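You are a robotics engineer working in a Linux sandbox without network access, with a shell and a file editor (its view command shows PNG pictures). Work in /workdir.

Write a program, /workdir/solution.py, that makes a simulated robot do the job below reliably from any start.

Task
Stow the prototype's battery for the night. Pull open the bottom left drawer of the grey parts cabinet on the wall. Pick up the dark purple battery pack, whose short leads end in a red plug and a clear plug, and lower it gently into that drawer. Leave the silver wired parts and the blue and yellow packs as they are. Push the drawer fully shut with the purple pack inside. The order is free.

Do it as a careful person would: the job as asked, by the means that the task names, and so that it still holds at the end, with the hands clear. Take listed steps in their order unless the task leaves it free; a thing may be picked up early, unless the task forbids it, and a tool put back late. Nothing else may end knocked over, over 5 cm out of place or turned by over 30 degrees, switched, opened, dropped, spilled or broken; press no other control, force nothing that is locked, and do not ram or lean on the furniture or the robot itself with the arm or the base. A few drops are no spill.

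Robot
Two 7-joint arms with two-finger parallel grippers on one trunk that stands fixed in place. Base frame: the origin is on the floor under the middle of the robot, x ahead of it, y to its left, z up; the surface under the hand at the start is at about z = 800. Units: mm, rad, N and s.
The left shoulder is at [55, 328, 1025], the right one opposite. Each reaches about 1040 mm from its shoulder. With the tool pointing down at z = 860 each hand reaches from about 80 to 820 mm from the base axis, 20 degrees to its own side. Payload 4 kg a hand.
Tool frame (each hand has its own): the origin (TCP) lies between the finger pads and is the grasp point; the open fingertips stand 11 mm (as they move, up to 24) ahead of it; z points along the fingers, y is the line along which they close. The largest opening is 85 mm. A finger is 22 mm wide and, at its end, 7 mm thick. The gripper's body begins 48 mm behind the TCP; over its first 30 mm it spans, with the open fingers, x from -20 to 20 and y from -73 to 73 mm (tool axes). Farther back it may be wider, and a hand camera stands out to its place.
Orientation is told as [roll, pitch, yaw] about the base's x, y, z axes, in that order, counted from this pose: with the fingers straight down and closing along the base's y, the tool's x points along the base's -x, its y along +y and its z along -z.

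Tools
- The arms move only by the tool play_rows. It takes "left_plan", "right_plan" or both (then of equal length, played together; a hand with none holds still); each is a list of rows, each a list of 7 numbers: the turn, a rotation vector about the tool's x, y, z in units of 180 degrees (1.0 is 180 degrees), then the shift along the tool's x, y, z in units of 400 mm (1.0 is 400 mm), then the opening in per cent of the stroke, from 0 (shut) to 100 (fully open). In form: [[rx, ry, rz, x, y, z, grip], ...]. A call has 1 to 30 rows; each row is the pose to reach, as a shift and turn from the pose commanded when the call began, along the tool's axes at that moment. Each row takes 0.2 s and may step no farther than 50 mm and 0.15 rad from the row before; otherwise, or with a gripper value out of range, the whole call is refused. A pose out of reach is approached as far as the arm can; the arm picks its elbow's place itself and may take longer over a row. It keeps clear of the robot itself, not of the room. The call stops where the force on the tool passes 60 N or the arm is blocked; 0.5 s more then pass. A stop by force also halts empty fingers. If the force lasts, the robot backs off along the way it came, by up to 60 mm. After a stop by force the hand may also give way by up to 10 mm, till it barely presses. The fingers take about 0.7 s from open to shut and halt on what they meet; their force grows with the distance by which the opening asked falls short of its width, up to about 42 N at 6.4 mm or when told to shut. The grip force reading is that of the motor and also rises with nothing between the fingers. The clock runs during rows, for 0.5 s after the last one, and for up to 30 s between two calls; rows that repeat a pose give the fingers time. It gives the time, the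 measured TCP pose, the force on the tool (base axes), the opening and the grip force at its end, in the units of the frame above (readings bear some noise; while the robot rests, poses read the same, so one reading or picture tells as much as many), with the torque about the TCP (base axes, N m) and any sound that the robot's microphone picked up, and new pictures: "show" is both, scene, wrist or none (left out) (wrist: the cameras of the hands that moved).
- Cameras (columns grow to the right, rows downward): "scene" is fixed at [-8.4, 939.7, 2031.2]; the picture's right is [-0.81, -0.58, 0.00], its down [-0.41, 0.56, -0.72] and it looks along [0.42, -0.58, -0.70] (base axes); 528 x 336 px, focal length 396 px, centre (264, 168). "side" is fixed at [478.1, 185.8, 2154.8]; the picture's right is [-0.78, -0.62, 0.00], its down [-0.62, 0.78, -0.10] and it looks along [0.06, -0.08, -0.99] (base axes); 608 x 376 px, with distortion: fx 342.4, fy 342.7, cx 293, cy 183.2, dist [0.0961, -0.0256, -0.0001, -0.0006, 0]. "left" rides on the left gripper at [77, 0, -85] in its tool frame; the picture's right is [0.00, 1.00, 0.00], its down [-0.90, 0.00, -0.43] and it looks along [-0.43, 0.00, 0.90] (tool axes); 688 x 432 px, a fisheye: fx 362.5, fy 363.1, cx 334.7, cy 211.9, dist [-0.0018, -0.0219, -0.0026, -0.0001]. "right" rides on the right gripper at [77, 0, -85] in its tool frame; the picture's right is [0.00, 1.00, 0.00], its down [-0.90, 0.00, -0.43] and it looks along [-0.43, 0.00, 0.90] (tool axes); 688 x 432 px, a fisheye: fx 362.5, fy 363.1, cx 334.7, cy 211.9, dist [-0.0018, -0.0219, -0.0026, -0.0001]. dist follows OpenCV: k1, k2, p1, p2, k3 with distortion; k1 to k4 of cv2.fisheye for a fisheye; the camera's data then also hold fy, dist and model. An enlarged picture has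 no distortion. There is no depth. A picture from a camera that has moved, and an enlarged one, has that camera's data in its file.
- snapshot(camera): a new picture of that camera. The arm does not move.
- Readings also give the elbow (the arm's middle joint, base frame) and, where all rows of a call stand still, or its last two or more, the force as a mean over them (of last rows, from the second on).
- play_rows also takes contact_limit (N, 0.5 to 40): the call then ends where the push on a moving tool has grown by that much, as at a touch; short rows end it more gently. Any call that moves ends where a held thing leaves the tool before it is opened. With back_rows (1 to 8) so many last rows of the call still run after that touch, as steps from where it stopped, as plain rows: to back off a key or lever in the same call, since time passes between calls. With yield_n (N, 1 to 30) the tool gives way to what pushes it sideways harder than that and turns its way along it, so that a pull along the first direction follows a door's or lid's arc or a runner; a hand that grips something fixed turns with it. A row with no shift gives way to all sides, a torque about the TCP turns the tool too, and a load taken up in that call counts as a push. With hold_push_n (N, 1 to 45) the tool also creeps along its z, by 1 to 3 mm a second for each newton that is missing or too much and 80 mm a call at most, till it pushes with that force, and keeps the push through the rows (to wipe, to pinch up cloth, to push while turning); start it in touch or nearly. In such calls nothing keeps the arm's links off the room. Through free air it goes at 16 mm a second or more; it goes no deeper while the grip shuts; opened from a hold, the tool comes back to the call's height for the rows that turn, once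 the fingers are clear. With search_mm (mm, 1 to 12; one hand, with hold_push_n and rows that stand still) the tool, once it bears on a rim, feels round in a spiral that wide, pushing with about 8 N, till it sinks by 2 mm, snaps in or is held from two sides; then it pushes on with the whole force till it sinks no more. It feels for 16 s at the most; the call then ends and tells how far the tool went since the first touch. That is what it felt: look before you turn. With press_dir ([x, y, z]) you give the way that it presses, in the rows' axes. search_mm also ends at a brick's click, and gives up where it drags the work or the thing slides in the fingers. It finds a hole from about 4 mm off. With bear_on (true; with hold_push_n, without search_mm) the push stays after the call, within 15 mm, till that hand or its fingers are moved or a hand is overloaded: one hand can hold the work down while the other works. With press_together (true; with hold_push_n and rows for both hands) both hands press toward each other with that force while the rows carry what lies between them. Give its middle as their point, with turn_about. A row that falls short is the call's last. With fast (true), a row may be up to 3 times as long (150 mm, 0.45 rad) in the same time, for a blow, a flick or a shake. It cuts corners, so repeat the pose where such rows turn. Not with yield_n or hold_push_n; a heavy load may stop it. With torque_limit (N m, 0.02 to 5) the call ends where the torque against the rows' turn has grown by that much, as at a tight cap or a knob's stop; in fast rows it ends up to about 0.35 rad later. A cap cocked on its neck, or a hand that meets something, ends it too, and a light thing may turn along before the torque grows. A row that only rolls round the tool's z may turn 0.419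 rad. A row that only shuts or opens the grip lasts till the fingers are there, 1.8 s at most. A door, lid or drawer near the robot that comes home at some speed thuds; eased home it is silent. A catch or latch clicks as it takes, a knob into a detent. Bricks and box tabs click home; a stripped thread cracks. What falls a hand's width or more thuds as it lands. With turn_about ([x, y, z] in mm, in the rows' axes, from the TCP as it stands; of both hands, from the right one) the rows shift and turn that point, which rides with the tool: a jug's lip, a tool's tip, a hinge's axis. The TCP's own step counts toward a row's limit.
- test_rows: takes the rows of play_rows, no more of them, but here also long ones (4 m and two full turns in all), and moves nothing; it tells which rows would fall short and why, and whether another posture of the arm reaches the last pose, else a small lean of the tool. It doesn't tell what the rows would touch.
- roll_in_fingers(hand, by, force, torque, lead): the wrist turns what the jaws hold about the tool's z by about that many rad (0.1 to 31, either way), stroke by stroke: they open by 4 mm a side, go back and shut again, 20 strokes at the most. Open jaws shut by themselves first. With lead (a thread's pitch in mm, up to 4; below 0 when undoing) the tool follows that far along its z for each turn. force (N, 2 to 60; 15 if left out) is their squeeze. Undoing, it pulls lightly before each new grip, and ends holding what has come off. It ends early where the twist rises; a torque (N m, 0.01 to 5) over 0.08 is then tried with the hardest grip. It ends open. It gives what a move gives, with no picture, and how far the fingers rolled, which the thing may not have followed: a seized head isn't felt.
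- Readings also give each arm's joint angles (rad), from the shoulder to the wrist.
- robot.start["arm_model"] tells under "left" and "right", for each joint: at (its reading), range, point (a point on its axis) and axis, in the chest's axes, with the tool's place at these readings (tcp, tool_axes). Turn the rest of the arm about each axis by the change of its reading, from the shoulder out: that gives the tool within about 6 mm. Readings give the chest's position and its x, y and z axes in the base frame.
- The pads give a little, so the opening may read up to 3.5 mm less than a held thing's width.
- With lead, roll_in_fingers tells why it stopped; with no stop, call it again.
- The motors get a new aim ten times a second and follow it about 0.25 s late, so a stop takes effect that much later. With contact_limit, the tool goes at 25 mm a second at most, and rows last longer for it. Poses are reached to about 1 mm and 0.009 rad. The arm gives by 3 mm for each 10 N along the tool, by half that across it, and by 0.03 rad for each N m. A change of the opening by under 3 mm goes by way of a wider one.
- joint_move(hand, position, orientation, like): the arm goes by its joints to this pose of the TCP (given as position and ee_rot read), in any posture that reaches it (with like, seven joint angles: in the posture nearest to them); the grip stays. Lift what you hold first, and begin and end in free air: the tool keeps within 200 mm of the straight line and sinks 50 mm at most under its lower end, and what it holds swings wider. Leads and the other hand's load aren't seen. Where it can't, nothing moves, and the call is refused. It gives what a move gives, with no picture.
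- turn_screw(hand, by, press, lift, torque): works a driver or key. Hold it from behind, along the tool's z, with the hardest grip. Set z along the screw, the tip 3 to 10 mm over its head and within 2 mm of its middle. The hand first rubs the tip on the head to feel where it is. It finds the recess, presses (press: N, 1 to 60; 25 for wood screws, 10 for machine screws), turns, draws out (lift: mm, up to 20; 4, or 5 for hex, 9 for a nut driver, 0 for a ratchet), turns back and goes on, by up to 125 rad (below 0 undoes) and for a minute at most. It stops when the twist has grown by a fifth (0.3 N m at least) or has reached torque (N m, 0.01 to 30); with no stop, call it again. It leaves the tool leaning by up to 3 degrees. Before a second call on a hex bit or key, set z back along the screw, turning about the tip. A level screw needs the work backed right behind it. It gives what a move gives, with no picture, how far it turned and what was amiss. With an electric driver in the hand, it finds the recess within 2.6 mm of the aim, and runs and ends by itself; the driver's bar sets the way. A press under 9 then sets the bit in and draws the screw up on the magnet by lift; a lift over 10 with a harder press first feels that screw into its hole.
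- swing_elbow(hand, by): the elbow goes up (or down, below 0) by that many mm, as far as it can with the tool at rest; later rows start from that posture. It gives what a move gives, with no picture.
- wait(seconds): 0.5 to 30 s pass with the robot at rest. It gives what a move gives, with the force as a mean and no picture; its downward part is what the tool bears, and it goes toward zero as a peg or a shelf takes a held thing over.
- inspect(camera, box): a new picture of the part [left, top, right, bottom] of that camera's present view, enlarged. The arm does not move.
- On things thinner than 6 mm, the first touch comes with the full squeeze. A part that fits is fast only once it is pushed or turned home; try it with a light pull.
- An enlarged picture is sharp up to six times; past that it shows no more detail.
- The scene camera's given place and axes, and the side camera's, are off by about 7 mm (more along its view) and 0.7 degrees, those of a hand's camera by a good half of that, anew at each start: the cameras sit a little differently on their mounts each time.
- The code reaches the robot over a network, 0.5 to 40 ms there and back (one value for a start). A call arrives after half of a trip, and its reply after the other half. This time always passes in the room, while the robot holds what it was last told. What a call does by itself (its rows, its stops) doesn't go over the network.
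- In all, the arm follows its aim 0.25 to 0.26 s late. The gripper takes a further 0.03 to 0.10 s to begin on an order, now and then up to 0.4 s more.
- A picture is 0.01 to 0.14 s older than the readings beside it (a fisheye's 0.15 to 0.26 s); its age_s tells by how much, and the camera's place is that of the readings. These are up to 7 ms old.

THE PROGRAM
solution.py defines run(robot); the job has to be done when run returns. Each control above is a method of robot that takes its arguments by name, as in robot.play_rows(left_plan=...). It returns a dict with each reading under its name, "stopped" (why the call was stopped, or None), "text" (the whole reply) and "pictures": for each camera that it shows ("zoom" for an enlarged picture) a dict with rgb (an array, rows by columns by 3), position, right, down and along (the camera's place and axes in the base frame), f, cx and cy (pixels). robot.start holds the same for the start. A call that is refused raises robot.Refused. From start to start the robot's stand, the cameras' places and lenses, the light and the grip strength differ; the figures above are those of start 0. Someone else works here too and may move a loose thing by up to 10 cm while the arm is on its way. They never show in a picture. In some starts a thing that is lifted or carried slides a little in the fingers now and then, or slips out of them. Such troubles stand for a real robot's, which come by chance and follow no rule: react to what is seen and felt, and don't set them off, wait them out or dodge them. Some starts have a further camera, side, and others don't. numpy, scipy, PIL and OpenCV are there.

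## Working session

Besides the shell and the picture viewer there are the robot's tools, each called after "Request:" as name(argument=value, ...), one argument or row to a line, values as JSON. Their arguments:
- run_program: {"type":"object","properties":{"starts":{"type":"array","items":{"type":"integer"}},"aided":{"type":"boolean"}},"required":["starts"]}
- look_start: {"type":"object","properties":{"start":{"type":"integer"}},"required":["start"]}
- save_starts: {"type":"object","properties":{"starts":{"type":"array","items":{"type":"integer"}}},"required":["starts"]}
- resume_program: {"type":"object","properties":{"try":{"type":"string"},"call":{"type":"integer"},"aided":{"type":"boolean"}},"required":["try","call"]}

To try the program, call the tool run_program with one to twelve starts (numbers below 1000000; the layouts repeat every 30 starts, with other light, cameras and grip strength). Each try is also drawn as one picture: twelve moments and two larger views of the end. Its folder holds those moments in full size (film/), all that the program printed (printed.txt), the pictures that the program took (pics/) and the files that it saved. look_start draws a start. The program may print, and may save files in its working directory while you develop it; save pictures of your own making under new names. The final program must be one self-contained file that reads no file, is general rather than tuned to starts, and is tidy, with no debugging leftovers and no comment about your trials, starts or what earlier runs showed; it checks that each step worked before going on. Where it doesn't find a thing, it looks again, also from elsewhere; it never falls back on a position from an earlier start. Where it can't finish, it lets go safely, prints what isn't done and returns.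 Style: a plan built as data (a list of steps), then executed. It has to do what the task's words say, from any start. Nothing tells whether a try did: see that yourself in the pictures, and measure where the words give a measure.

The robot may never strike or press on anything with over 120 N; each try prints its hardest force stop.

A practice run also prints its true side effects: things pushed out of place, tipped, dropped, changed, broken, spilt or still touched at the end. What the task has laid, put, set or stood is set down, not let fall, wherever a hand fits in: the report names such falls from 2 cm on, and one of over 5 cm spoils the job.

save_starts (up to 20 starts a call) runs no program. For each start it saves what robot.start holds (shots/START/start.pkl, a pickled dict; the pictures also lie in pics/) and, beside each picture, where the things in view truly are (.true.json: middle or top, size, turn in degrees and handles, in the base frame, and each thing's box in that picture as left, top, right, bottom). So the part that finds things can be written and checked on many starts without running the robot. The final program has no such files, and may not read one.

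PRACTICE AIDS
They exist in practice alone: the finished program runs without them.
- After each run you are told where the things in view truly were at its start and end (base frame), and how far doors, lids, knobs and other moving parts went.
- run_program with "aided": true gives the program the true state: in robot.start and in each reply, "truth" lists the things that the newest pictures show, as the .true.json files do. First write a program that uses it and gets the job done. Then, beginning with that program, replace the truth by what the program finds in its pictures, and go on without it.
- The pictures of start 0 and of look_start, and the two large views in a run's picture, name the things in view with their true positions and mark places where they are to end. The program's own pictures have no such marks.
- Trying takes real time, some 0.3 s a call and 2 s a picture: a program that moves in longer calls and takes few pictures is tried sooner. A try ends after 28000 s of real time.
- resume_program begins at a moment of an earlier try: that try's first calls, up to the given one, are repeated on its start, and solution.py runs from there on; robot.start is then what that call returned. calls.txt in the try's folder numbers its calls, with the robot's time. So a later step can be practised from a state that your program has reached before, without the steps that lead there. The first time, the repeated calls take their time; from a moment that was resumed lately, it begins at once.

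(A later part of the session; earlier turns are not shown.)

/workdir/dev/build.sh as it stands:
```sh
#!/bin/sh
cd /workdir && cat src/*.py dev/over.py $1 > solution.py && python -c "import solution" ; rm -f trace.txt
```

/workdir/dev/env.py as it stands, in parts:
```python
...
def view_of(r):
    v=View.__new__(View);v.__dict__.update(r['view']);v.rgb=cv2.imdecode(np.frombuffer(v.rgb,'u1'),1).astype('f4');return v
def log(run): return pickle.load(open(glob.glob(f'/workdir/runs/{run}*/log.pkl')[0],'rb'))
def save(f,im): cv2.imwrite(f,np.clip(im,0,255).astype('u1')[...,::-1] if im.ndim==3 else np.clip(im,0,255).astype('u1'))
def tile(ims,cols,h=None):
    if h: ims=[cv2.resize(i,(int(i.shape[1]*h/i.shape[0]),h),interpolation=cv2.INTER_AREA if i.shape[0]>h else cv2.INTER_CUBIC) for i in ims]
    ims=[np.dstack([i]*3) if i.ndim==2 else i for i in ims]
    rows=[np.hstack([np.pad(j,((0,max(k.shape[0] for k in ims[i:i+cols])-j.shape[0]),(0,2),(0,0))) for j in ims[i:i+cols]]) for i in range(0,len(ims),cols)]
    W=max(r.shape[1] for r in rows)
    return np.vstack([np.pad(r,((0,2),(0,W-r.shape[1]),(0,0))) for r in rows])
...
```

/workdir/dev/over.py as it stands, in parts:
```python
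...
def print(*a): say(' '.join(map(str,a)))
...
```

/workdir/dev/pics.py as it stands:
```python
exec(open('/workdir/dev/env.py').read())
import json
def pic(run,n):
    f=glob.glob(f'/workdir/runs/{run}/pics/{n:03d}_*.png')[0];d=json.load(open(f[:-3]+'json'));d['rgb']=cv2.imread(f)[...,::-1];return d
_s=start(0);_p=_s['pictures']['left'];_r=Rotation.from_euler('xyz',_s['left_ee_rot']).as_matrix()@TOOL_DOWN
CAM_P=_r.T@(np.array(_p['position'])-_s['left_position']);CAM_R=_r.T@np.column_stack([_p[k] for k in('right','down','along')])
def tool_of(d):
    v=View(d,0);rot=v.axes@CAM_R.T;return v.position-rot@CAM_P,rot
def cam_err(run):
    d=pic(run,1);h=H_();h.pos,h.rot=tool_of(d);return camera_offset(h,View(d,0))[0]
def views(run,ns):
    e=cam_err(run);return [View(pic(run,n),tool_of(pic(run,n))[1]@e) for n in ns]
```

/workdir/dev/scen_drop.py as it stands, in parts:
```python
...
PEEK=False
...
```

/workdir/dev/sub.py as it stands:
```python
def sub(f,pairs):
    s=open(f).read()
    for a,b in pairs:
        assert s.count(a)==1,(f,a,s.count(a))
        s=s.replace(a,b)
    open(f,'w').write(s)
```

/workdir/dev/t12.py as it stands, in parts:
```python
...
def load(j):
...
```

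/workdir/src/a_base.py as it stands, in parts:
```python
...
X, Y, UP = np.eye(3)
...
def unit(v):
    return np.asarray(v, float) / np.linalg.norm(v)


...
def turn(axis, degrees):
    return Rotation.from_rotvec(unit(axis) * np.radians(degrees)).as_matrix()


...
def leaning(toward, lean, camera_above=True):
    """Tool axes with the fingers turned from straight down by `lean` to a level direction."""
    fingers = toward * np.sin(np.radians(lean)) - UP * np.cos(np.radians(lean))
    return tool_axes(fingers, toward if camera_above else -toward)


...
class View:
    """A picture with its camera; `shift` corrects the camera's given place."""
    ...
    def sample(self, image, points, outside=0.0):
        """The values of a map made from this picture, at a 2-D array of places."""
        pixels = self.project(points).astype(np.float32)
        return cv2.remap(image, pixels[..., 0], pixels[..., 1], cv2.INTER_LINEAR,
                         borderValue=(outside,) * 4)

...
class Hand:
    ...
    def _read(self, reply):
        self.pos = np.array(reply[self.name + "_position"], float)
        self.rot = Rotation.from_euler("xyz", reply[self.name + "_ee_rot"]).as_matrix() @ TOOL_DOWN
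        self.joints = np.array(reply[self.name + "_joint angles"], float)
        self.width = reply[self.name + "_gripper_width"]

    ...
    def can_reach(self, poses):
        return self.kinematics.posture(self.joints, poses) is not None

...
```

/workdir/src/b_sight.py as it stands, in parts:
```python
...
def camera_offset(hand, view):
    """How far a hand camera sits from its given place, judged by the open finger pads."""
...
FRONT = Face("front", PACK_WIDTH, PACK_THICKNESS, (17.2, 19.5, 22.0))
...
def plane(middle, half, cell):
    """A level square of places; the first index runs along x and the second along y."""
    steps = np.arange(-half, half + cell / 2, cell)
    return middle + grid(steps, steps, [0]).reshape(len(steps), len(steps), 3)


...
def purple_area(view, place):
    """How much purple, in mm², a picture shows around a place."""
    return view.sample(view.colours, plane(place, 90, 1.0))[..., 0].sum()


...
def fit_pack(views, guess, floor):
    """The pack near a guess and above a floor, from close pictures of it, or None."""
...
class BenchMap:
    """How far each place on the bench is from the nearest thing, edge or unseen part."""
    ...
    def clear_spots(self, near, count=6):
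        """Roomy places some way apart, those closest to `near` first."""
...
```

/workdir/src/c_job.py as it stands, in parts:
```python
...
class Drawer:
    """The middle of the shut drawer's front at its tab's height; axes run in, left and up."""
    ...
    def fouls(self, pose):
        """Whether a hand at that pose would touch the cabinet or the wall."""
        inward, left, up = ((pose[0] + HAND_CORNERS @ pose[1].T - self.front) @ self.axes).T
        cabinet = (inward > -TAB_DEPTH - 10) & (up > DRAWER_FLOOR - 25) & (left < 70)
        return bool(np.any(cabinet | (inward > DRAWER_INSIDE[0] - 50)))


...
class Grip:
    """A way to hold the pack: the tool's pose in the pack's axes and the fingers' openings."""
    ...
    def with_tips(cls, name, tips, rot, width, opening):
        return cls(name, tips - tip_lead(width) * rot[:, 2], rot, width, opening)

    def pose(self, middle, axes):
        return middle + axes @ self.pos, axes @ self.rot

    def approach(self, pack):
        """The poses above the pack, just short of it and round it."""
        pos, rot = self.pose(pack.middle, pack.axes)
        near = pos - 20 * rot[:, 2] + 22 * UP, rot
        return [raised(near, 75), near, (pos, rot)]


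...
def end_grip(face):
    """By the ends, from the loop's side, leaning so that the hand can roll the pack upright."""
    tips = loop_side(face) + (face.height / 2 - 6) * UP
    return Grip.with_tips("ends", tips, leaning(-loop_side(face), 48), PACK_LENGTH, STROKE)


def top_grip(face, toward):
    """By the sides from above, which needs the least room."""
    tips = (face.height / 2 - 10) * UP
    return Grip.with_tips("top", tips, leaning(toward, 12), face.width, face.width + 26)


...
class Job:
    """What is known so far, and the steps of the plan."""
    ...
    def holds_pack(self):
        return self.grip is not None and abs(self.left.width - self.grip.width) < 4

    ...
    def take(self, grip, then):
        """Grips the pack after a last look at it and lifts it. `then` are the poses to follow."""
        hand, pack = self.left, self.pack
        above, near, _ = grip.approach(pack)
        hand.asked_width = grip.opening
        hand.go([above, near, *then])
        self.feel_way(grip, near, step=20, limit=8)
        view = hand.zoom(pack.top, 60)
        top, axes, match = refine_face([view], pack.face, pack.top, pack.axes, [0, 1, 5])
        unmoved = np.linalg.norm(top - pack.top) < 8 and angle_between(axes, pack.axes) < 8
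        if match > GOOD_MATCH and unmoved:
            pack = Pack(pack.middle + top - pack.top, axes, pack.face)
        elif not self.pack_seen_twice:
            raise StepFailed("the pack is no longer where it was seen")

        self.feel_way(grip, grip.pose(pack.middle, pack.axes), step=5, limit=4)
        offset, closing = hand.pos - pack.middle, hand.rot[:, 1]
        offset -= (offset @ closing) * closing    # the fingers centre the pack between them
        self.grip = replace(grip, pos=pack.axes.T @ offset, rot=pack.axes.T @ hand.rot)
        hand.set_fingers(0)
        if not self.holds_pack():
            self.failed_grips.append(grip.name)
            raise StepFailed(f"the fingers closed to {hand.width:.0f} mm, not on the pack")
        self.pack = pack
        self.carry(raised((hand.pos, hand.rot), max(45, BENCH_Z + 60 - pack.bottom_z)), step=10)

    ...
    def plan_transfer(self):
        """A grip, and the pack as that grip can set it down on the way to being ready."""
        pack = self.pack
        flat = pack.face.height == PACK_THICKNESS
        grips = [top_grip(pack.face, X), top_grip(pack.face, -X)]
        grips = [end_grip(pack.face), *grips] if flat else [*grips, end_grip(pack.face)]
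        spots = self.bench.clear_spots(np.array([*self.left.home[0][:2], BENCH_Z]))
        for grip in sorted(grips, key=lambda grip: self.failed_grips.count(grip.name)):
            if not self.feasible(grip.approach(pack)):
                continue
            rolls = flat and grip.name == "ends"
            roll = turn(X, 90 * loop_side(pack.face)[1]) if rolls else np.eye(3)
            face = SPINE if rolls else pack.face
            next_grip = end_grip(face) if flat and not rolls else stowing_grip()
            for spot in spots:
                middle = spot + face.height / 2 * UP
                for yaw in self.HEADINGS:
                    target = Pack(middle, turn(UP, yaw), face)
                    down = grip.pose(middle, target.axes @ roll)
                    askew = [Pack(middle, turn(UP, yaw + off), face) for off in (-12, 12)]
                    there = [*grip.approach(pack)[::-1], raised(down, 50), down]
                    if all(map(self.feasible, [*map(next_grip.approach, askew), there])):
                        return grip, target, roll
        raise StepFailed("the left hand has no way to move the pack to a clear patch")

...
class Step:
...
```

```bash
cd /workdir; cat > dev/rec.py <<'E'
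import sys,re,glob
for d in sorted(glob.glob(f'/workdir/runs/{sys.argv[1]}*')):
    print('####',d[14:])
    for l in open(d+'/trace.txt'):
        m=re.search(r'pur\[ ?([^]]*)\] ([-\d.]+) (\d+)',l);t=m and f"  T[{' '.join(m[1].split())}] {float(m[2]):.0f} t{m[3]}" or ''
        if l.startswith(' fit_pack'): print('  F',re.sub(r'\.\d?(?=[ \]])','',re.sub(r' +',' ',l.split('->')[1].split('|')[0])).strip(),t)
        elif l.startswith('@DROP'): print(' DROP',re.sub(r'\.\d?| at','',l[5:]).strip())
        elif l.startswith(('Could','Not done')) and 'held thing' not in l: print('  !',l.split(':',1)[1].strip()[:70] if l[0]=='C' else 'NOT DONE')
        elif 'refused' in l: print('  refused')
E
python dev/rec.py 033
```

```text
#### 033_start2017
  F front[618 603 844] -87 t0 m0.86   T[619 605 843] -88 t0
 DROP [543 530 896]
  F front[556 553 812] -107 t7 m0.94   T[557 555 815] -109 t13
 DROP [542 557 862]
  F front[557 555 812] -110 t9 m0.94   T[558 557 815] -111 t12
 DROP [387 346 879]
  F back[370 370 808 ] -157 t0 m1.05   T[371 373 811] -158 t171
 DROP [377 358 882]
  F back[404 382 808 ] -151 t0 m1.07   T[405 385 811] -152 t171
  F spine[412 367 814 ] -157 t0 m0.59   T[413 370 814] -158 t90
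  F front[452 408 811] -128 t18 m0.28   T[454 407 812] -131 t16
  F front[452 407 810] -129 t19 m0.76   T[454 407 812] -131 t16
  F front[452 407 811] -129 t19 m0.63   T[454 407 812] -131 t16
  F front[452 407 810] -128 t19 m0.85   T[454 407 812] -131 t16
  F spine[366 340 814 ] -129 t0 m0.56   T[368 340 814] -129 t90
#### 033_start43
  F front[621 604 844] -87 t0 m0.86   T[619 605 843] -88 t0
 DROP [605 602 902]
  F front[620 655 829] -85 t27 m0.92   T[617 657 829] -86 t26
  F front[619 656 829] -84 t27 m0.89   T[617 657 829] -86 t26
 DROP [604 661 887]
  F front[619 665 817] -70 t20 m0.33   T[616 667 818] -71 t32
  F front[618 665 817] -69 t29 m0.64   T[616 667 818] -71 t32
  ! the pack is no longer where it was seen.
  F front[619 666 821] -71 t23 m0.29   T[616 667 818] -71 t32
  F front[617 664 817] -68 t29 m0.63   T[616 667 818] -71 t32
  ! the fingers were held up on their way to the pack.
  F front[618 665 818] -71 t23 m0.34   T[616 666 818] -72 t32
  F front[617 664 818 ] -68 t34 m0.65   T[616 666 818] -72 t32
  ! the fingers were held up on their way to the pack.
  F front[618 665 819] -71 t24 m0.32   T[616 666 818] -72 t32
  F front[618 664 817] -68 t33 m0.67   T[616 666 818] -72 t32
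  ! the fingers were held up on their way to the pack.
  F front[619 666 819] -72 t20 m0.24   T[616 666 818] -72 t32
  F front[619 665 816] -67 t23 m0.57   T[616 666 818] -72 t32
  ! the fingers were held up on their way to the pack.
  F front[620 666 819] -72 t17 m0.24   T[616 667 818] -71 t32
  F front[617 665 816] -69 t30 m0.64   T[616 667 818] -71 t32
  ! the fingers were held up on their way to the pack.
  F front[618 665 819] -70 t25 m0.27   T[616 667 818] -71 t32
  F front[619 665 816] -67 t22 m0.56   T[616 667 818] -71 t32
  ! the fingers were held up on their way to the pack.
  F front[618 666 818 ] -71 t22 m0.25   T[616 667 818] -71 t32
  F front[617 664 818 ] -67 t28 m0.64   T[616 667 818] -71 t32
  ! the fingers were held up on their way to the pack.
  ! NOT DONE
#### 033_start44
  F front[617 602 842] -87 t0 m0.93   T[619 605 843] -88 t0
 DROP [451 410 886]
  F back[460 441 808 ] -104 t0 m1.00   T[461 445 810] -105 t171
 DROP [460 447 864]
  F back[444 422 808 ] 30 t0 m0.53   T[447 426 810] 31 t171
  F back[444 423 808 ] 31 t0 m1.03   T[447 426 810] 31 t171
 DROP [436 435  883]
  F back[408 431 808] 110 t15 m0.76   T[413 436 810] 108 t171
 DROP [374 351 882]
  F back[334 367 808 ] -26 t0 m0.40   T[335 370 810] -27 t171
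  F back[334 367 808] -26 t0 m0.69   T[335 370 810] -27 t171
  F back[337 366 808 ] -27 t0 m0.74   T[335 370 810] -27 t171
  F back[335 367 808 ] -28 t0 m0.98   T[335 370 810] -27 t171
  F spine[353 311 814 ] 133 t0 m0.52   T[352 313 814] 133 t90
#### 033_start45
  F front[617 602 841] -87 t0 m0.94   T[619 605 843] -88 t0
 DROP [604  603 891 ]
  F front[615 606 842] -87 t0 m0.88   T[617 608 843] -88 t0
 DROP [585 586 899]
  F front[617 597 842] -95 t0 m0.95   T[618 599 843] -96 t0
 DROP [423 366 884]
  F front[477 456 808] -171 t0 m0.90   T[479 458 810] -173 t3
  F front[477 456 808] -172 t0 m0.90   T[479 458 810] -173 t3
 DROP [399  348 880]
  F spine[435 407 814 ] -124 t0 m0.54   T[437 409 814] -124 t90
  F spine[435 406 814 ] -124 t0 m0.56   T[437 409 814] -124 t90
  F spine[436 409 814 ] -124 t0 m0.55   T[437 409 814] -124 t90
  ! not ready.
  F spine[339 280 814 ] -124 t0 m0.58   T[340 280 814] -124 t90
#### 033_start46
  F front[620 604 843] -87 t0 m0.90   T[619 605 843] -88 t0
 DROP [607 605  893]
  F front[620 658 829] -89 t27 m0.89   T[619 659 829] -90 t25
  F front[618 658 827] -89 t28 m0.83   T[619 659 829] -90 t25
 DROP [605 664 878]
  F front[620 648 834] -91 t37 m0.80   T[619 650 836] -90 t36
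 DROP [434 397 881]
  F spine[437 416 815] -112 t0 m0.55   T[435 417 814] -112 t90
  F spine[435 416 814 ] -112 t0 m0.52   T[435 417 814] -112 t90
  ! the left hand has no posture for [ 750.  264. 1221.].
  F spine[436 416 814 ] -119 t0 m0.53   T[436 417 814] -120 t90
  F spine[436 416 814] -119 t0 m0.52   T[436 417 814] -120 t90
  ! the left hand has no posture for [ 750.  264. 1222.].
  F spine[435 415 814 ] -124 t0 m0.54   T[436 416 814] -124 t90
 DROP [353 299 842]
  F back[384 308 808 ] -143 t0 m0.76   T[383 308 810] -145 t171
  F back[383 307 808 ] -145 t0 m1.07   T[383 308 810] -145 t171
  ! not ready.
  F spine[349 300 814 ] 128 t0 m0.52   T[348 301 814] 128 t90
#### 033_start47
  F front[620 606 843] -87 t0 m0.86   T[619 605 843] -88 t0
 DROP [605 606 903]
  F front[619 613 843] -81 t0 m0.81   T[617 612 843] -82 t0
  F front[619 612 841] -81 t0 m0.89   T[617 612 843] -82 t0
 DROP [591 593 900]
  F front[608 653 826] -46 t32 m0.84   T[608 653 830] -50 t30
  F front[611 655 829] -48 t20 m0.78   T[608 653 830] -50 t30
 DROP [480 473 881 ]
  F spine[464 491 814] -106 t0 m0.50   T[462 491 814] -107 t90
  F spine[464 491 814 ] -106 t0 m0.58   T[462 491 814] -107 t90
 DROP [453 477 899]
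  F front[436 513 809] -112 t13 m0.79   T[437 513 810] -114 t7
  F front[435 513 808] -112 t14 m0.79   T[437 513 810] -114 t7
  F front[437 513 809] -113 t0 m0.90   T[437 513 810] -114 t7
  F spine[370 335 814 ] -126 t0 m0.52   T[370 335 814] -127 t90
#### 033_start48
  F front[620 605 842 ] -87 t0 m0.88   T[619 605 843] -88 t0
 DROP [607 605 882]
  F front[618 601 843] -89 t0 m0.81   T[617 601 843] -89 t0
 DROP [605 600 892]
  F front[618 594 848] -99 t20 m0.80   T[616 594 848] -99 t17
 DROP [493 458 890]
  F front[510 530 809] -159 t0 m0.81   T[508 530 810] -160 t3
  F front[509 529 808] -159 t0 m0.95   T[508 530 810] -160 t3
  F front[509 530 810 ] -160 t0 m0.87   T[508 530 810] -160 t3
 DROP [396 355 875]
  F front[355 396 808] -136 t0 m0.52   T[354 396 810] -137 t3
  F front[355 395 808] -136 t0 m0.92   T[354 396 810] -137 t3
  F front[353 397 810] -136 t13 m0.89   T[354 396 810] -137 t3
  F spine[352 418 815] -156 t0 m0.58   T[351 418 814] -156 t90
  F spine[354 321 814] -133 t0 m0.42   T[353 322 814] -133 t90
  F spine[353 321 814 ] -133 t0 m0.59   T[353 322 814] -133 t90
  F spine[353 321 814] -133 t0 m0.56   T[353 322 814] -133 t90
#### 033_start49
  F front[620 602 843] -87 t0 m0.94   T[619 605 843] -88 t0
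 DROP [591 584 901]
  F front[620 615 842] -90 t0 m0.94   T[619 618 843] -92 t0
 DROP [604 617 892]
  F None m0.00   T[497 656 811] -107 t12
  F front[498 654 811] -105 t14 m0.75   T[497 656 811] -107 t12
  F front[499 653 809] -104 t0 m0.97   T[497 656 811] -107 t12
 DROP [402 401 877]
  F spine[422 416 814 ] -148 t0 m0.58   T[421 419 814] -148 t90
  F spine[380 368 814 ] -125 t0 m0.57   T[382 370 814] -125 t89
 DROP [394 387 879]
  F front[376 410 810] -152 t14 m0.85   T[378 411 811] -154 t12
  F front[376 410 809] -152 t15 m1.10   T[378 411 811] -154 t12
  F front[376 410 809] -152 t14 m1.04   T[378 411 811] -154 t12
  F spine[373 371 815] -127 t0 m0.51   T[377 371 816] -128 t75
#### 033_start50
  F front[615 604 842] -87 t0 m0.92   T[619 605 843] -88 t0
 DROP [442 393 887]
  F back[469 423 808 ] -98 t0 m0.82   T[473 424 810] -98 t171
  F back[470 423 808] -98 t0 m1.05   T[473 424 810] -98 t171
 DROP [340 290 830]
  F back[318 265 808 ] 133 t0 m0.04   T[334 279 810] 163 t171
  F back[291 279 808 ] -38 t0 m-0.46   T[320 255 810] 99 t171
  F back[296 295 815] -51 t14 m0.39   T[294 294 810] -42 t171
  F back[331 269 815] 153 t0 m0.36   T[338 274 810] 154 t171
  ! not ready.
  ! the fingers closed to 0 mm, not on the pack.
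  F back[327 339 808 ] 67 t0 m0.41   T[331 340 810] 68 t173
  F back[327 339 808 ] 68 t0 m0.97   T[331 340 810] 68 t173
  F back[327 338 808 ] 67 t0 m1.07   T[331 340 810] 68 t173
 DROP [332 322 887]
  F front[313 291 808 ] -76 t0 m1.00   T[316 293 809] -77 t4
  F front[313 290 808] -78 t13 m0.98   T[316 293 809] -77 t4
  F front[279 289 808] -85 t14 m0.92   T[282 291 809] -85 t4
  F front[273 288 808] -87 t14 m0.95   T[276 290 809] -86 t4
  ! the fingers were held up on their way to the pack.
  F front[273 288 808] -86 t13 m0.93   T[276 290 809] -86 t4
 DROP [277 295 833]
  F back[263 302 808] -37 t7 m0.99   T[266 305 810] -37 t172
  F spine[341 283 814 ] 129 t0 m0.56   T[342 285 814] 130 t87
#### 033_start51
  F front[621 606 843 ] -87 t0 m0.93   T[619 605 843] -88 t0
 DROP [606  604  883]
  F front[623 607 843] -87 t0 m0.86   T[620 606 843] -87 t0
 DROP [486 460  890]
  F back[434 485 809] -85 t0 m0.63   T[432 484 810] -84 t171
  F back[434 485 809] -84 t0 m1.10   T[432 484 810] -84 t171
  F back[434 484 808 ] -84 t0 m1.07   T[432 484 810] -84 t171
 DROP [374 344 829]
  F back[430 365 808 ] -153 t0 m0.80   T[429 365 810] -153 t171
  F back[430 366 808 ] -153 t0 m1.08   T[429 365 810] -153 t171
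  F back[431 364 808 ] -153 t0 m1.08   T[429 365 810] -153 t171
  ! not ready.
 DROP [436 354  882]
  F back[449 361 808 ] -129 t0 m1.06   T[446 362 810] -129 t171
  F spine[369 343 815] 122 t0 m0.60   T[370 342 814] 123 t89
#### 033_start52
  F front[618 607 842] -87 t0 m0.91   T[619 605 843] -88 t0
 DROP [605 606 902]
  F front[616 618 842] -80 t0 m0.80   T[618 616 843] -81 t0
  F front[616 618 842] -80 t0 m0.92   T[618 616 843] -81 t0
 DROP [586 598 898]
  F front[540 650 811] -118 t0 m0.81   T[539 648 810] -120 t7
  F front[539 650 809] -119 t0 m1.09   T[539 648 810] -120 t7
  F front[539 649 810] -119 t0 m0.99   T[539 648 810] -120 t7
 DROP [468 526 880]
  F None m0.00   T[451 653 814] -66 t90
  F spine[450 654 815] -65 t0 m0.52   T[451 653 814] -66 t90
  F spine[450 654 814 ] -65 t0 m0.59   T[451 653 814] -66 t90
  F spine[451 653 814 ] -65 t0 m0.49   T[451 653 814] -66 t90
  ! the left hand has no posture for [ 751.  264. 1219.].
 DROP [442 674 838]
  F None m0.00   T[418 758 814] -137 t90
  F spine[417 759 814] -137 t0 m0.56   T[418 758 814] -137 t90
  F spine[353 321 814 ] -122 t0 m0.55   T[353 321 814] -123 t90
#### 033_start53
  F front[619 601 843] -87 t0 m0.91   T[619 605 843] -88 t0
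 DROP [605 599 904 ]
  F front[619 651 829] -84 t29 m0.92   T[618 655 830] -84 t27
  F front[618 651 828] -83 t29 m0.92   T[618 655 830] -84 t27
 DROP [602 655 887]
  F front[611 647 832 ] -104 t30 m0.87   T[610 651 831] -105 t28
  ! the pack is no longer where it was seen.
  F front[611 647 832] -104 t30 m0.87   T[610 651 831] -105 t28
 DROP [546 578 884]
  F front[538 581 808] -135 t0 m0.75   T[537 585 810] -136 t3
  F front[538 581 808] -135 t0 m0.96   T[537 585 810] -136 t3
 DROP [431  420 879]
  F front[391 422 808] -145 t0 m0.78   T[391 427 810] -146 t3
  F front[391 422 809] -145 t0 m0.95   T[391 427 810] -146 t3
  F spine[363 340 814] -126 t0 m0.53   T[367 340 814] -126 t89
```

```bash
cd /workdir; grep -n "stand the pack\|STOP\|DROP\|last look\|held up" runs/033_start43/trace.txt | sed -n 8,40p | cut -c1-150; echo; grep -n -B14 -A6 "DROP" runs/033_start49/trace.txt | sed -n 22,50p | cut -c1-190; python - <<'E'
exec(open('/workdir/dev/env.py').read())
L=log('033_start43');z=[r for r in L if r['args'] and r['args'][1] in(115,60)]
print([(r['n'],r['args'][1]) for r in z][:50])
L2=log('033_start49');z2=[r for r in L2 if r['args'] and r['args'][1] in(115,60)]
print([(r['n'],r['args'][1]) for r in z2][:20])
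c=[r for r in z if r['args'][1]==60]
ims=[view_of(r).rgb for r in (z[13],z[17],z[19],c[2],c[3],c[4])]+[view_of(r).rgb for r in z2[3:12] if r is z2[3] or r is z2[5] or r is z2[7] or r is z2[8] or r is z2[9] or r is z2[10]]
save('/workdir/view/a.png',tile(ims,4,380))
E
```

```text
55:Could not stand the pack on a clear patch: the left hand was stopped: the held thing left the tool.
72:== [85] 145.7s stand the pack on a clear patch
75: last look front[618.6 665.  817.6] -70.1 t29 m-0.02 | D0.0 pur[616 667 818] -71.0 32 red[625 607 842] 169.0 105
76:Could not stand the pack on a clear patch: the pack is no longer where it was seen.
92:== [116] 184.3s stand the pack on a clear patch
95: last look front[618.7 665.2 817.6] -69.9 t29 m-0.01 | D0.0 pur[616 667 818] -71.0 32 red[625 607 842] 169.0 105
96:      [121] l [611.  666.1 847.2] w85.0 F[-0.3 -0.3  0.9] q[-0.2  0.9  0.9  1.4 -1.2  1.   1. ] el1269.2 STOP
97:Could not stand the pack on a clear patch: the fingers were held up on their way to the pack.
113:== [148] 227.2s stand the pack on a clear patch
116: last look front[617.7 664.9 818. ] -70.0 t34 m-0.08 | D0.0 pur[616 666 818] -72.0 32 red[625 607 842] 169.0 105
117:      [153] l [612.  667.2 848.5] w85.0 F[-0.9 -0.2  0.8] q[-0.2  1.   0.9  1.3 -1.1  1.2  0.9] el1253.9 STOP
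118:Could not stand the pack on a clear patch: the fingers were held up on their way to the pack.
134:== [180] 274.2s stand the pack on a clear patch
137: last look front[617.7 664.8 817.3] -70.2 t33 m-0.09 | D0.0 pur[616 666 818] -72.0 32 red[626 607 842] 169.0 105
138:      [185] l [611.4 664.5 848.7] w85.0 F[-0.7  0.5  1.1] q[-0.2  1.   0.9  1.3 -1.1  1.1  0.9] el1259.9 STOP
139:Could not stand the pack on a clear patch: the fingers were held up on their way to the pack.
155:== [212] 320.6s stand the pack on a clear patch
158: last look front[619.3 664.7 816.1] -67.0 t23 m0.08 | D0.0 pur[616 666 818] -72.0 32 red[626 607 842] 169.0 105
159:      [217] l [608.7 663.8 846.3] w85.0 F[-0.2  0.1  0.8] q[-0.2  0.9  0.9  1.6 -1.3  0.9  1.2] el1286.3 STOP
160:Could not stand the pack on a clear patch: the fingers were held up on their way to the pack.
176:== [244] 369.0s stand the pack on a clear patch
179: last look front[617.9 664.5 816.7] -68.8 t30 m-0.09 | D0.0 pur[616 667 818] -71.0 32 red[627 607 842] 170.0 105
180:      [249] l [609.7 666.8 846.3] w85.0 F[0.1 1.1 0.3] q[-0.2  0.9  0.9  1.4 -1.2  1.1  1. ] el1269.9 STOP
181:Could not stand the pack on a clear patch: the fingers were held up on their way to the pack.
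197:== [276] 411.4s stand the pack on a clear patch
200: last look front[618.7 664.3 816.2] -69.7 t22 m0.14 | D0.0 pur[616 667 818] -71.0 32 red[627 607 842] 170.0 105
201:      [281] l [608.3 664.7 844.1] w85.0 F[-0.2 -0.6  1.1] q[-0.2  0.9  0.9  1.6 -1.4  0.9  1.3] el1287.6 STOP
202:Could not stand the pack on a clear patch: the fingers were held up on their way to the pack.
218:== [308] 451.3s stand the pack on a clear patch
221: last look front[618.2 665.1 818. ] -69.4 t28 m-0.08 | D0.0 pur[616 667 818] -71.0 32 red[627 607 842] 170.0 105
222:      [313] l [609.2 664.7 847.5] w85.0 F[-1.  -0.2  1.6] q[-0.2  0.9  0.9  1.5 -1.2  1.   1. ] el1273.3 STOP
223:Could not stand the pack on a clear patch: the fingers were held up on their way to the pack.
228:Not done: stand the pack on a clear patch; pull the drawer open; see how the pack stands; pick the pack up.

37-      [38] l [566.9 642.  960. ] w85.4 F[0.7 0.3 1.4] q[-0.7  0.5 -0.1  1.6 -0.   0.6  0.1] el1395.9 
38-      [40] l [595.2 581.7 957.3] w85.4 F[-0.6 -0.2 -0.3] q[-0.5  0.5 -0.1  1.6  0.1  0.6 -0. ] el1399.1 
39-      [42] l [622.9 525.9 961.1] w85.4 F[ 0.8  0.3 -0.2] q[-0.3  0.5 -0.   1.6  0.1  0.6 -0.2] el1398.6 
40- fit_pack [604.8 585.2 830. ] -> front[620.4 615.6 842.3] -90.6 t0 m0.94 | D0.0 pur[619 618 843] -92.0 0 red[602 557 846] 156.0 82
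41-== [43] 76.7s stand the pack on a clear patch
42-      [45] l [591.6 615.1 967.3] w85.4 F[-0.3 -0.2  0. ] q[-1.4  0.7 -0.9  1.9 -0.   0.2  0.8] el1348.5 
43-      [46] l [591.8 615.1 891.5] w85.4 F[-0.4  0.2 -0.2] q[-1.3  0.8 -0.9  1.9  0.  -0.   0.8] el1306.0 
44- last look front[620.1 615.2 842.3] -91.2 t0 m0.89 | D0.0 pur[619 618 843] -92.0 0 red[602 557 846] 156.0 82
45-      [48] l [604.5 616.8 857.3] w85.4 F[ 0.1 -0.2  0.7] q[-1.3  0.9 -0.8  1.9  0.  -0.1  0.9] el1281.5 
46-      [49] l [604.3 616.9 857.8] w63.5 F[0.3 0.2 2.8] q[-1.3  0.9 -0.8  1.9  0.  -0.1  0.9] el1281.5 
47-      [50] l [604.7 617.2 892.3] w69.4 F[-1.  -0.7  1. ] q[-1.3  0.9 -0.9  1.9  0.  -0.   0.8] el1303.7 
48-      [51] l [604.7 617.2 892.2] w0.0 F[-1.3 -0.5 -0.5] q[-1.3  0.9 -0.9  1.9  0.  -0.   0.8] el1303.7 
49:@DROP at [604.7 617.2 892.2]
50-Could not stand the pack on a clear patch: the left hand was stopped: the held thing left the tool.
51-== [51] 97.8s free the left hand
52-      [52] l [604.7 617.2 892.3] w12.3 F[-0.1  0.2  0.7] q[-1.3  0.9 -0.9  1.9  0.  -0.   0.8] el1303.7 
53-      [53] l [605.2 616.7 923.9] w12.3 F[ 0.1 -0.2  0.8] q[-1.3  0.8 -0.9  1.9  0.   0.1  0.8] el1324.4 
54-      [54] l [605.3 615.1 973.8] w12.3 F[-0.5  0.3  0.2] q[-1.1  0.6 -0.7  1.7 -0.1  0.4  0.7] el1372.2 
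55-== [54] 102.2s find the purple pack
--
80- fit_pack [498.2 654.  811.6] -> front[499.4 653.3 809.6] -104.9 t0 m0.97 | D0.0 pur[497 656 811] -107.0 12 red[468 599 815] 144.0 85 cle[518 725 817] -172.0 83
81-== [99] 158.0s stand the pack on a clear patch
82-      [100] l [ 476.6  577.3 1030.3] w85.1 F[-0.2 -0.7  0.9] q[-1.2  0.5 -1.2  1.8 -2.1 -1.1  2.2] el1406.5 
83-   [101] joint_move left [ 474.  619. 1030.] [-1.9  0.8 -1.5  2.4 -0.5 -0.7  1.4]
84-   [102] joint_move left [ 473.  640. 1030.] [-1.6  0.4 -0.8  1.9 -0.5  0.6  1.3]
85-   [103] joint_move left [ 471.  661. 1030.] [-0.9  0.4  0.   1.5 -0.4  1.1  1.3]
86-      [104] l [469.6 660.3 934.4] w85.1 F[-0.6  0.2 -0.7] q[-1.4  0.6 -0.4  1.8 -0.9  0.7  2.1] el1367.3 
87-      [105] l [471.6 660.4 859.5] w85.1 F[-0.2  0.3  0. ] q[-1.5  0.8 -0.5  1.9 -1.   0.6  2.3] el1320.0 
88- last look front[497.9 652.7 809.6] -107.0 t0 m0.58 | D0.0 pur[497 656 811] -107.0 12 red[468 599 815] 144.0 85 cle[518 725 817] -172.0 83
[(19, 115), (21, 115), (23, 115), (27, 60), (37, 115), (39, 115), (41, 115), (45, 115), (47, 115), (49, 115), (53, 60), (63, 115), (65, 115), (67, 115), (70, 115), (73, 115), (76, 115), (79, 115), (82, 115), (85, 115), (89, 60), (94, 115), (96, 115), (98, 115), (101, 115), (104, 115), (107, 115), (110, 115), (113, 115), (116, 115), (120, 60), (126, 115), (128, 115), (130, 115), (133, 115), (136, 115), (139, 115), (142, 115), (145, 115), (148, 115), (152, 60), (158, 115), (160, 115), (162, 115), (165, 115), (168, 115), (171, 115), (174, 115), (177, 115), (180, 115)]
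[(19, 115), (21, 115), (23, 115), (27, 60), (39, 115), (41, 115), (43, 115), (47, 60), (57, 115), (59, 115), (61, 115), (77, 115), (79, 115), (81, 115), (84, 115), (87, 115), (90, 115), (93, 115), (96, 115), (99, 115)]
```

View /workdir/view/a.png

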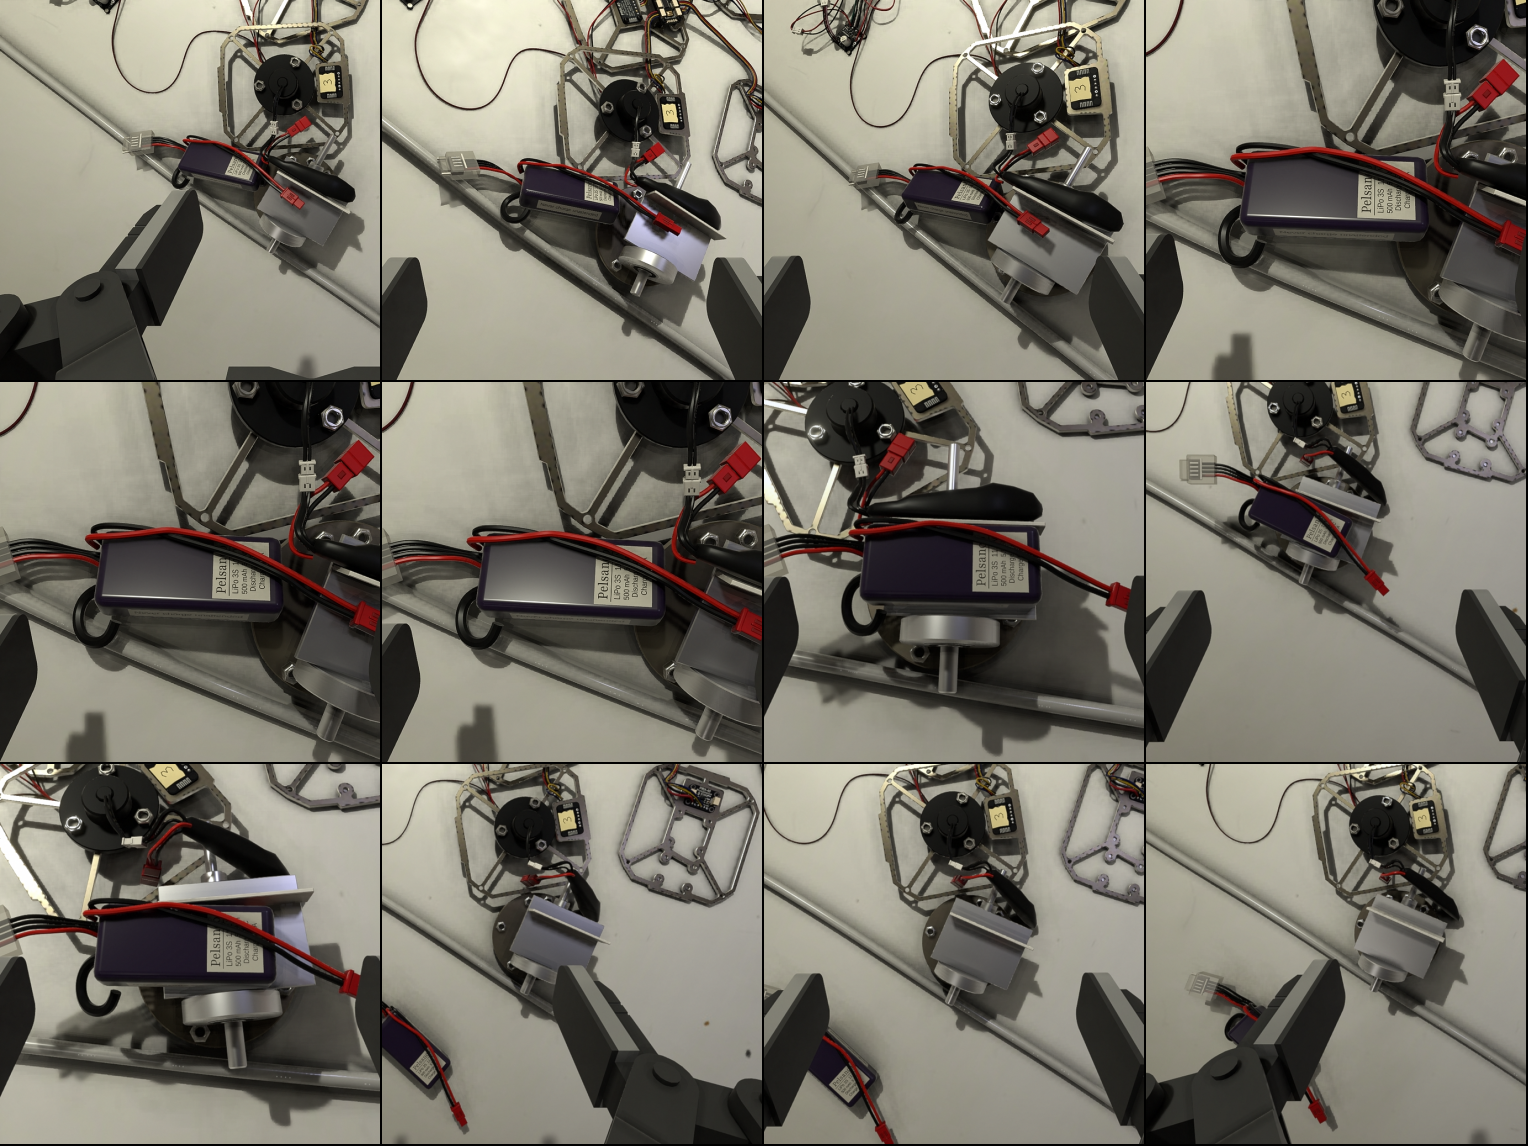

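```bash
cd /workdir; ls shots | tr '\n' ' '; cat > dev/t14.py <<'E'
exec(open('/workdir/dev/pics.py').read())
class R:
    start=start(0);Refused=KeyError
job=Job(R);job.drawer=Drawer(np.array([881.5,76,1106.]),np.eye(3))
L=log('033_start43');W=[view_of(r) for r in L if r['hand']=='left' and not r['args']][1:5];job.bench=BenchMap(W)
z=[view_of(r) for r in L if r['n'] in(94,96,98,101,104,107,110,113,116)];g=np.array([618,665,818.]);z.sort(key=lambda v:-purple_area(v,g))
job.pack=p=fit_pack(z[:4],g,800);print(p.middle,p.axes,p.tilt)
job.left.joints=np.array([-0.2,0.9,0.9,1.4,-1.2,1,1])
for gr in (top_grip(FRONT,X),top_grip(FRONT,-X),end_grip(FRONT)):
    A=gr.approach(p);print(gr.name,A[2][0],A[2][1][:,2],[job.drawer.fouls(a) for a in A],job.left.can_reach(A))
job.failed_grips=['ends'];t=time.time();gr,tg,_=job.plan_transfer();print(gr.name,tg.middle,tg.nose,time.time()-t)
print(job.bench.clear_spots(np.array([374,335,800.])))
E
python dev/t14.py; sed -n 88,98p runs/033_start43/trace.txt | cut -c1-170;sed -n 110,118p runs/033_start43/trace.txt | cut -c1-170
```

```text
0 1 10 11 12 13 14 15 16 17 18 19 2 20 21 22 23 24 25 26 27 28 29 3 4 5 6 7 8 9 [617.76 664.96 817.83] [[ 0.36  0.84  0.4 ]
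 [-0.92  0.25  0.29]
 [ 0.14 -0.47  0.87]] 29.69309321612688
top [624.56 675.83 835.76] [-0.32 -0.48 -0.82] [False, False, False] False
top [628.15 666.63 837.2 ] [-0.47 -0.09 -0.88] [False, False, False] False
ends [611.26 665.4  836.84] [ 0.36 -0.01 -0.93] [False, False, False] True
ends [370. 340. 814.] [-0.57 -0.82  0.  ] 0.9274547100067139
[array([370., 340., 800.]), array([375., 430., 800.]), array([340., 255., 800.]), array([345., 515., 800.]), array([410., 580., 800.]), array([290., 385., 800.])]
      [109] l [543.3 678.1 952.4] w85.0 F[0.1 1.2 0.3] q[-0.3  0.6  0.9  1.8 -1.4  1.   1.3] el1368.1 
      [112] l [546.1 626.  947.9] w85.0 F[-0.3  0.1  0.6] q[ 0.2  0.6  1.   2.2 -2.   0.5  1.8] el1374.1 
      [115] l [593.1 597.9 952.6] w85.0 F[-0.2  0.5  0.2] q[ 0.5  0.8  1.3  1.8 -1.   0.5  0.7] el1302.7 
 fit_pack [619.  666.8 821.7] -> front[617.9 664.9 817.6] -68.8 t29 m0.63 | D0.0 pur[616 667 818] -71.0 32 red[625 607 842] 169.0 105
== [116] 184.3s stand the pack on a clear patch
      [118] l [603.  665.2 953.3] w85.0 F[-0.4 -0.7 -0.1] q[-0.2  0.8  1.   1.3 -1.   1.2  0.8] el1313.6 
      [119] l [604.  665.5 876.6] w85.0 F[0.4 0.1 0.9] q[-0.2  0.9  0.9  1.4 -1.1  1.1  1. ] el1284.0 
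 last look front[618.7 665.2 817.6] -69.9 t29 m-0.01 | D0.0 pur[616 667 818] -71.0 32 red[625 607 842] 169.0 105
      [121] l [611.  666.1 847.2] w85.0 F[-0.3 -0.3  0.9] q[-0.2  0.9  0.9  1.4 -1.2  1.   1. ] el1269.2 STOP
Could not stand the pack on a clear patch: the fingers were held up on their way to the pack.
== [121] 201.3s free the left hand
      [144] l [545.8 624.3 944. ] w85.0 F[ 0.2  0.2 -0.5] q[ 0.2  0.6  1.1  2.2 -2.   0.6  1.8] el1369.8 
      [147] l [592.  597.1 951.5] w85.0 F[0.4 1.3 0. ] q[ 0.6  0.9  1.4  1.8 -1.   0.5  0.7] el1296.9 
 fit_pack [618.9 665.7 818.7] -> front[617.7 664.7 818. ] -68.5 t34 m0.65 | D0.0 pur[616 666 818] -72.0 32 red[625 607 842] 169.0 105
== [148] 227.2s stand the pack on a clear patch
      [150] l [606.2 665.1 953.2] w85.0 F[-0.5  0.6 -0.7] q[-0.2  0.9  1.   1.2 -1.   1.3  0.8] el1298.7 
      [151] l [606.9 665.3 878.6] w85.0 F[-0.2  0.2 -0.1] q[-0.2  0.9  1.   1.3 -1.1  1.2  0.9] el1270.1 
 last look front[617.7 664.9 818. ] -70.0 t34 m-0.08 | D0.0 pur[616 666 818] -72.0 32 red[625 607 842] 169.0 105
      [153] l [612.  667.2 848.5] w85.0 F[-0.9 -0.2  0.8] q[-0.2  1.   0.9  1.3 -1.1  1.2  0.9] el1253.9 STOP
Could not stand the pack on a clear patch: the fingers were held up on their way to the pack.
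```

```bash
cd /workdir; python - <<'E'
import json,glob,numpy as np
S={}
for f in glob.glob('shots/*/pics/*.true.json')+glob.glob('start0/pics/*.true.json'):
    d=json.load(open(f));d=d if isinstance(d,list) else d.get('things',d)
    for t in d:
        c=t.get('centre') or t.get('top') or t.get('middle')
        if c and np.hypot(c[0]-630,c[1]-660)<110: S[(t['name'],tuple(np.round(np.array(c)/5)))]=(t['name'],c,t.get('size'),t.get('foot_top_z'))
for v in S.values(): print(v)
exec(open('/workdir/dev/pics.py').read())
L=log('033_start43');z=[view_of(r) for r in L if r['n'] in(101,104,107,110,113,116)]
ims=[]
for h in(802,807,812,817):
    P=plane(np.array([640,665,h]),50,0.25);ims.append(np.mean([v.sample(v.rgb,P) for v in z],0)[::-1,::-1])
save('view/a.png',tile(ims,4))
E
```

```text
('purple battery pack', [619.0, 605.0, 843.0], [63.0, 28.0, 16.0], [835.0, 851.0])
```

View /workdir/view/a.png

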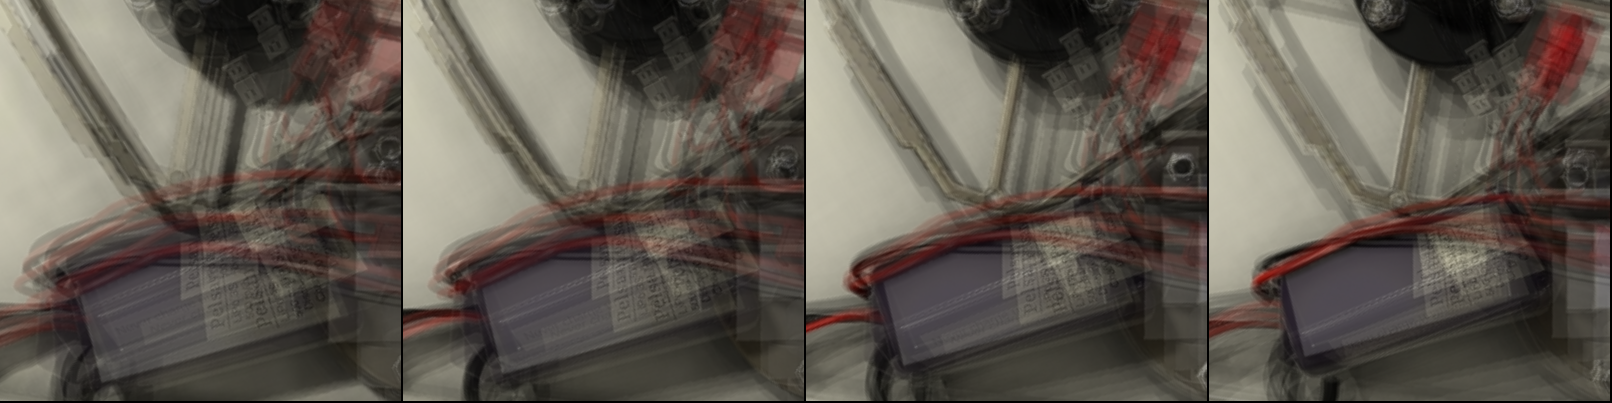

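```bash
cd /workdir; cat dev/resume_head.py | head -30; python - <<'E'
exec(open('dev/sub.py').read())
sub('src/c_job.py',[
('''def top_grip(face, toward):
    """By the sides from above, which needs the least room."""
    tips = (face.height / 2 - 10) * UP
    return Grip.with_tips("top", tips, leaning(toward, 12), face.width, face.width + 26)
''','''def side_grips(pack):
    """By the sides from above: square to the pack, and, if it lies aslant, more upright too."""
    face, roll = pack.face, np.degrees(np.arctan2(pack.axes[2, 1], pack.axes[2, 2]))
    for share in (0, 0.4, 0.7, 1) if abs(roll) > 8 else (0,):
        righting = turn(X, -share * roll)
        tips = righting @ UP * (face.height / 2 - 10 - share * abs(roll) / 8)
        for way in (1, -1):
            yield Grip.with_tips(f"sides {share} {way}", tips, righting @ leaning(way * X, 12),
                                 face.width, face.width + 26)
'''),
('''        grips = [top_grip(pack.face, X), top_grip(pack.face, -X)]
        grips = [end_grip(pack.face), *grips] if flat else [*grips, end_grip(pack.face)]
''','''        grips = list(side_grips(pack))
        grips.insert(0 if flat else len(grips), end_grip(pack.face))
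'''),
('''    def approach(self, pack):
''','''    def as_closed(self, pack, pos, rot):
        """The grip that results at a tool pose: the fingers centre and square the pack."""
        pos, rot = pack.axes.T @ (pos - pack.middle), pack.axes.T @ rot
        closing = rot[:, 1]
        square = Rotation.align_vectors(np.round(unit(closing ** 3)), closing)[0].as_matrix()
        return replace(self, pos=square @ (pos - (pos @ closing) * closing), rot=square @ rot)

    def approach(self, pack):
'''),
('''        offset, closing = hand.pos - pack.middle, hand.rot[:, 1]
        offset -= (offset @ closing) * closing    # the fingers centre the pack between them
        self.grip = replace(grip, pos=pack.axes.T @ offset, rot=pack.axes.T @ hand.rot)
''','''        self.grip = grip.as_closed(pack, hand.pos, hand.rot)
'''),
("abs(self.left.width - self.grip.width) < 4","-4 < self.left.width - self.grip.width < 5"),
])
E
sed -i 's/(top_grip(FRONT,X),top_grip(FRONT,-X),end_grip(FRONT))/(*side_grips(p),end_grip(FRONT))/' dev/t14.py; cat >> dev/t14.py <<'E'
c=gr.as_closed(p,*gr.pose(p.middle,p.axes));print(c.pos,c.rot)
E
python dev/t14.py
```

```text
def patch_start(robot,s):
    d=pickle.load(open(f'/workdir/shots/{s%30}/start.pkl','rb'))
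    st=dict(robot.start)
    print('has',[k for k in ('arm_model','pictures','chest axes') if st.get(k)])
    hands=[]
    class R: pass
    r=R();r.start=d
    for n in('left','right'):
        h=Hand(r,n);h.robot=robot;h._read(st);h.asked_width=h.width;hands.append(h)
    return hands
[617.76 664.96 817.83] [[ 0.36  0.84  0.4 ]
 [-0.92  0.25  0.29]
 [ 0.14 -0.47  0.87]] 29.69309321612688
sides 0 1 [624.56 675.83 835.76] [-0.32 -0.48 -0.82] [False, False, False] False
sides 0 -1 [628.15 666.63 837.2 ] [-0.47 -0.09 -0.88] [False, False, False] False
sides 0.4 1 [620.48 674.28 836.06] [-0.15 -0.42 -0.89] [False, False, False] False
sides 0.4 -1 [624.06 665.08 837.5 ] [-0.29 -0.04 -0.95] [False, False, False] False
sides 0.7 1 [617.62 673.11 835.67] [-0.01 -0.37 -0.93] [False, False, False] False
sides 0.7 -1 [621.21 663.91 837.11] [-0.16  0.01 -0.99] [False, False, False] False
sides 1 1 [615.03 671.96 834.82] [ 0.13 -0.32 -0.94] [False, False, False] True
sides 1 -1 [618.62 662.76 836.26] [-0.02  0.06 -1.  ] [False, False, False] True
ends [611.26 665.4  836.84] [ 0.36 -0.01 -0.93] [False, False, False] True
sides 1 1 [370. 340. 808.] [-0.64  0.77  0.  ] 0.9155972003936768
[array([370., 340., 800.]), array([375., 430., 800.]), array([340., 255., 800.]), array([345., 515., 800.]), array([410., 580., 800.]), array([290., 385., 800.])]
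[-4.99 -0.   17.9 ] [[ 0.98  0.    0.21]
 [-0.   -1.   -0.  ]
 [ 0.21 -0.   -0.98]]
```

Request:
save_starts(
  starts=[43,2017],
)

```text
shots/43: start.pkl, pics/000_scene.true.json, pics/000_right.true.json, pics/000_left.true.json, pics/000_side.true.json
shots/2017: start.pkl, pics/000_scene.true.json, pics/000_right.true.json, pics/000_left.true.json, pics/000_side.true.json
```

```bash
cd /workdir; python - <<'E'
exec(open('dev/sub.py').read())
sub('src/c_job.py',[
('''        square = Rotation.align_vectors(np.round(unit(closing ** 3)), closing)[0].as_matrix()
''','''        nearest_axis = np.sign(closing) * (np.abs(closing) == np.abs(closing).max())
        square = Rotation.align_vectors(nearest_axis, closing)[0].as_matrix()
''')])
E
cat > dev/scen_resume.py <<'E'

# scenario: go on from a moment where the pack lies loose and the left hand is open above it
_ji=Job.__init__
def init(job,robot):
    now=robot.start;d=pickle.load(open(f'/workdir/shots/{START}/start.pkl','rb'));robot.start=d
    _ji(job,robot);robot.start=now
    for h in(job.left,job.right):
        h._read(d);h.camera_error=camera_offset(h,View(d['pictures'][h.name],0))[0];h._read(now);h.asked_width=h.width
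    job.drawer=Drawer(np.array([881.5,76,1106.]),np.eye(3))
Job.__init__=init;PEEK=False
PLAN=PLAN[3:5]+[Step('look',Job.find_pack,1)]
E
(echo "START=2017"; cat dev/scen_resume.py) > /tmp/r.py; dev/build.sh /tmp/r.py; sed -n 44,54p runs/032_start2017/calls.txt; grep -n "DROP\|free the left\|find the purple" runs/033_start43/trace.txt | head
```

```text
44 94.9 s play_rows
45 94.9 s inspect
46 97.6 s play_rows
47 99.3 s play_rows
48 101.5 s play_rows
49 103.1 s play_rows
50 104.6 s play_rows
51 105.9 s play_rows
52 106.2 s test_rows
53 108.1 s play_rows
54 108.1 s inspect
7:== [4] 10.3s find the purple pack
29:@DROP at [605.6 602.8 902.9]
31:== [31] 65.2s free the left hand
35:== [34] 69.6s find the purple pack
54:@DROP at [604.1 661.9 887.8]
56:== [57] 118.6s free the left hand
60:== [60] 123.0s find the purple pack
77:== [89] 160.1s free the left hand
80:== [91] 163.2s find the purple pack
98:== [121] 201.3s free the left hand
```

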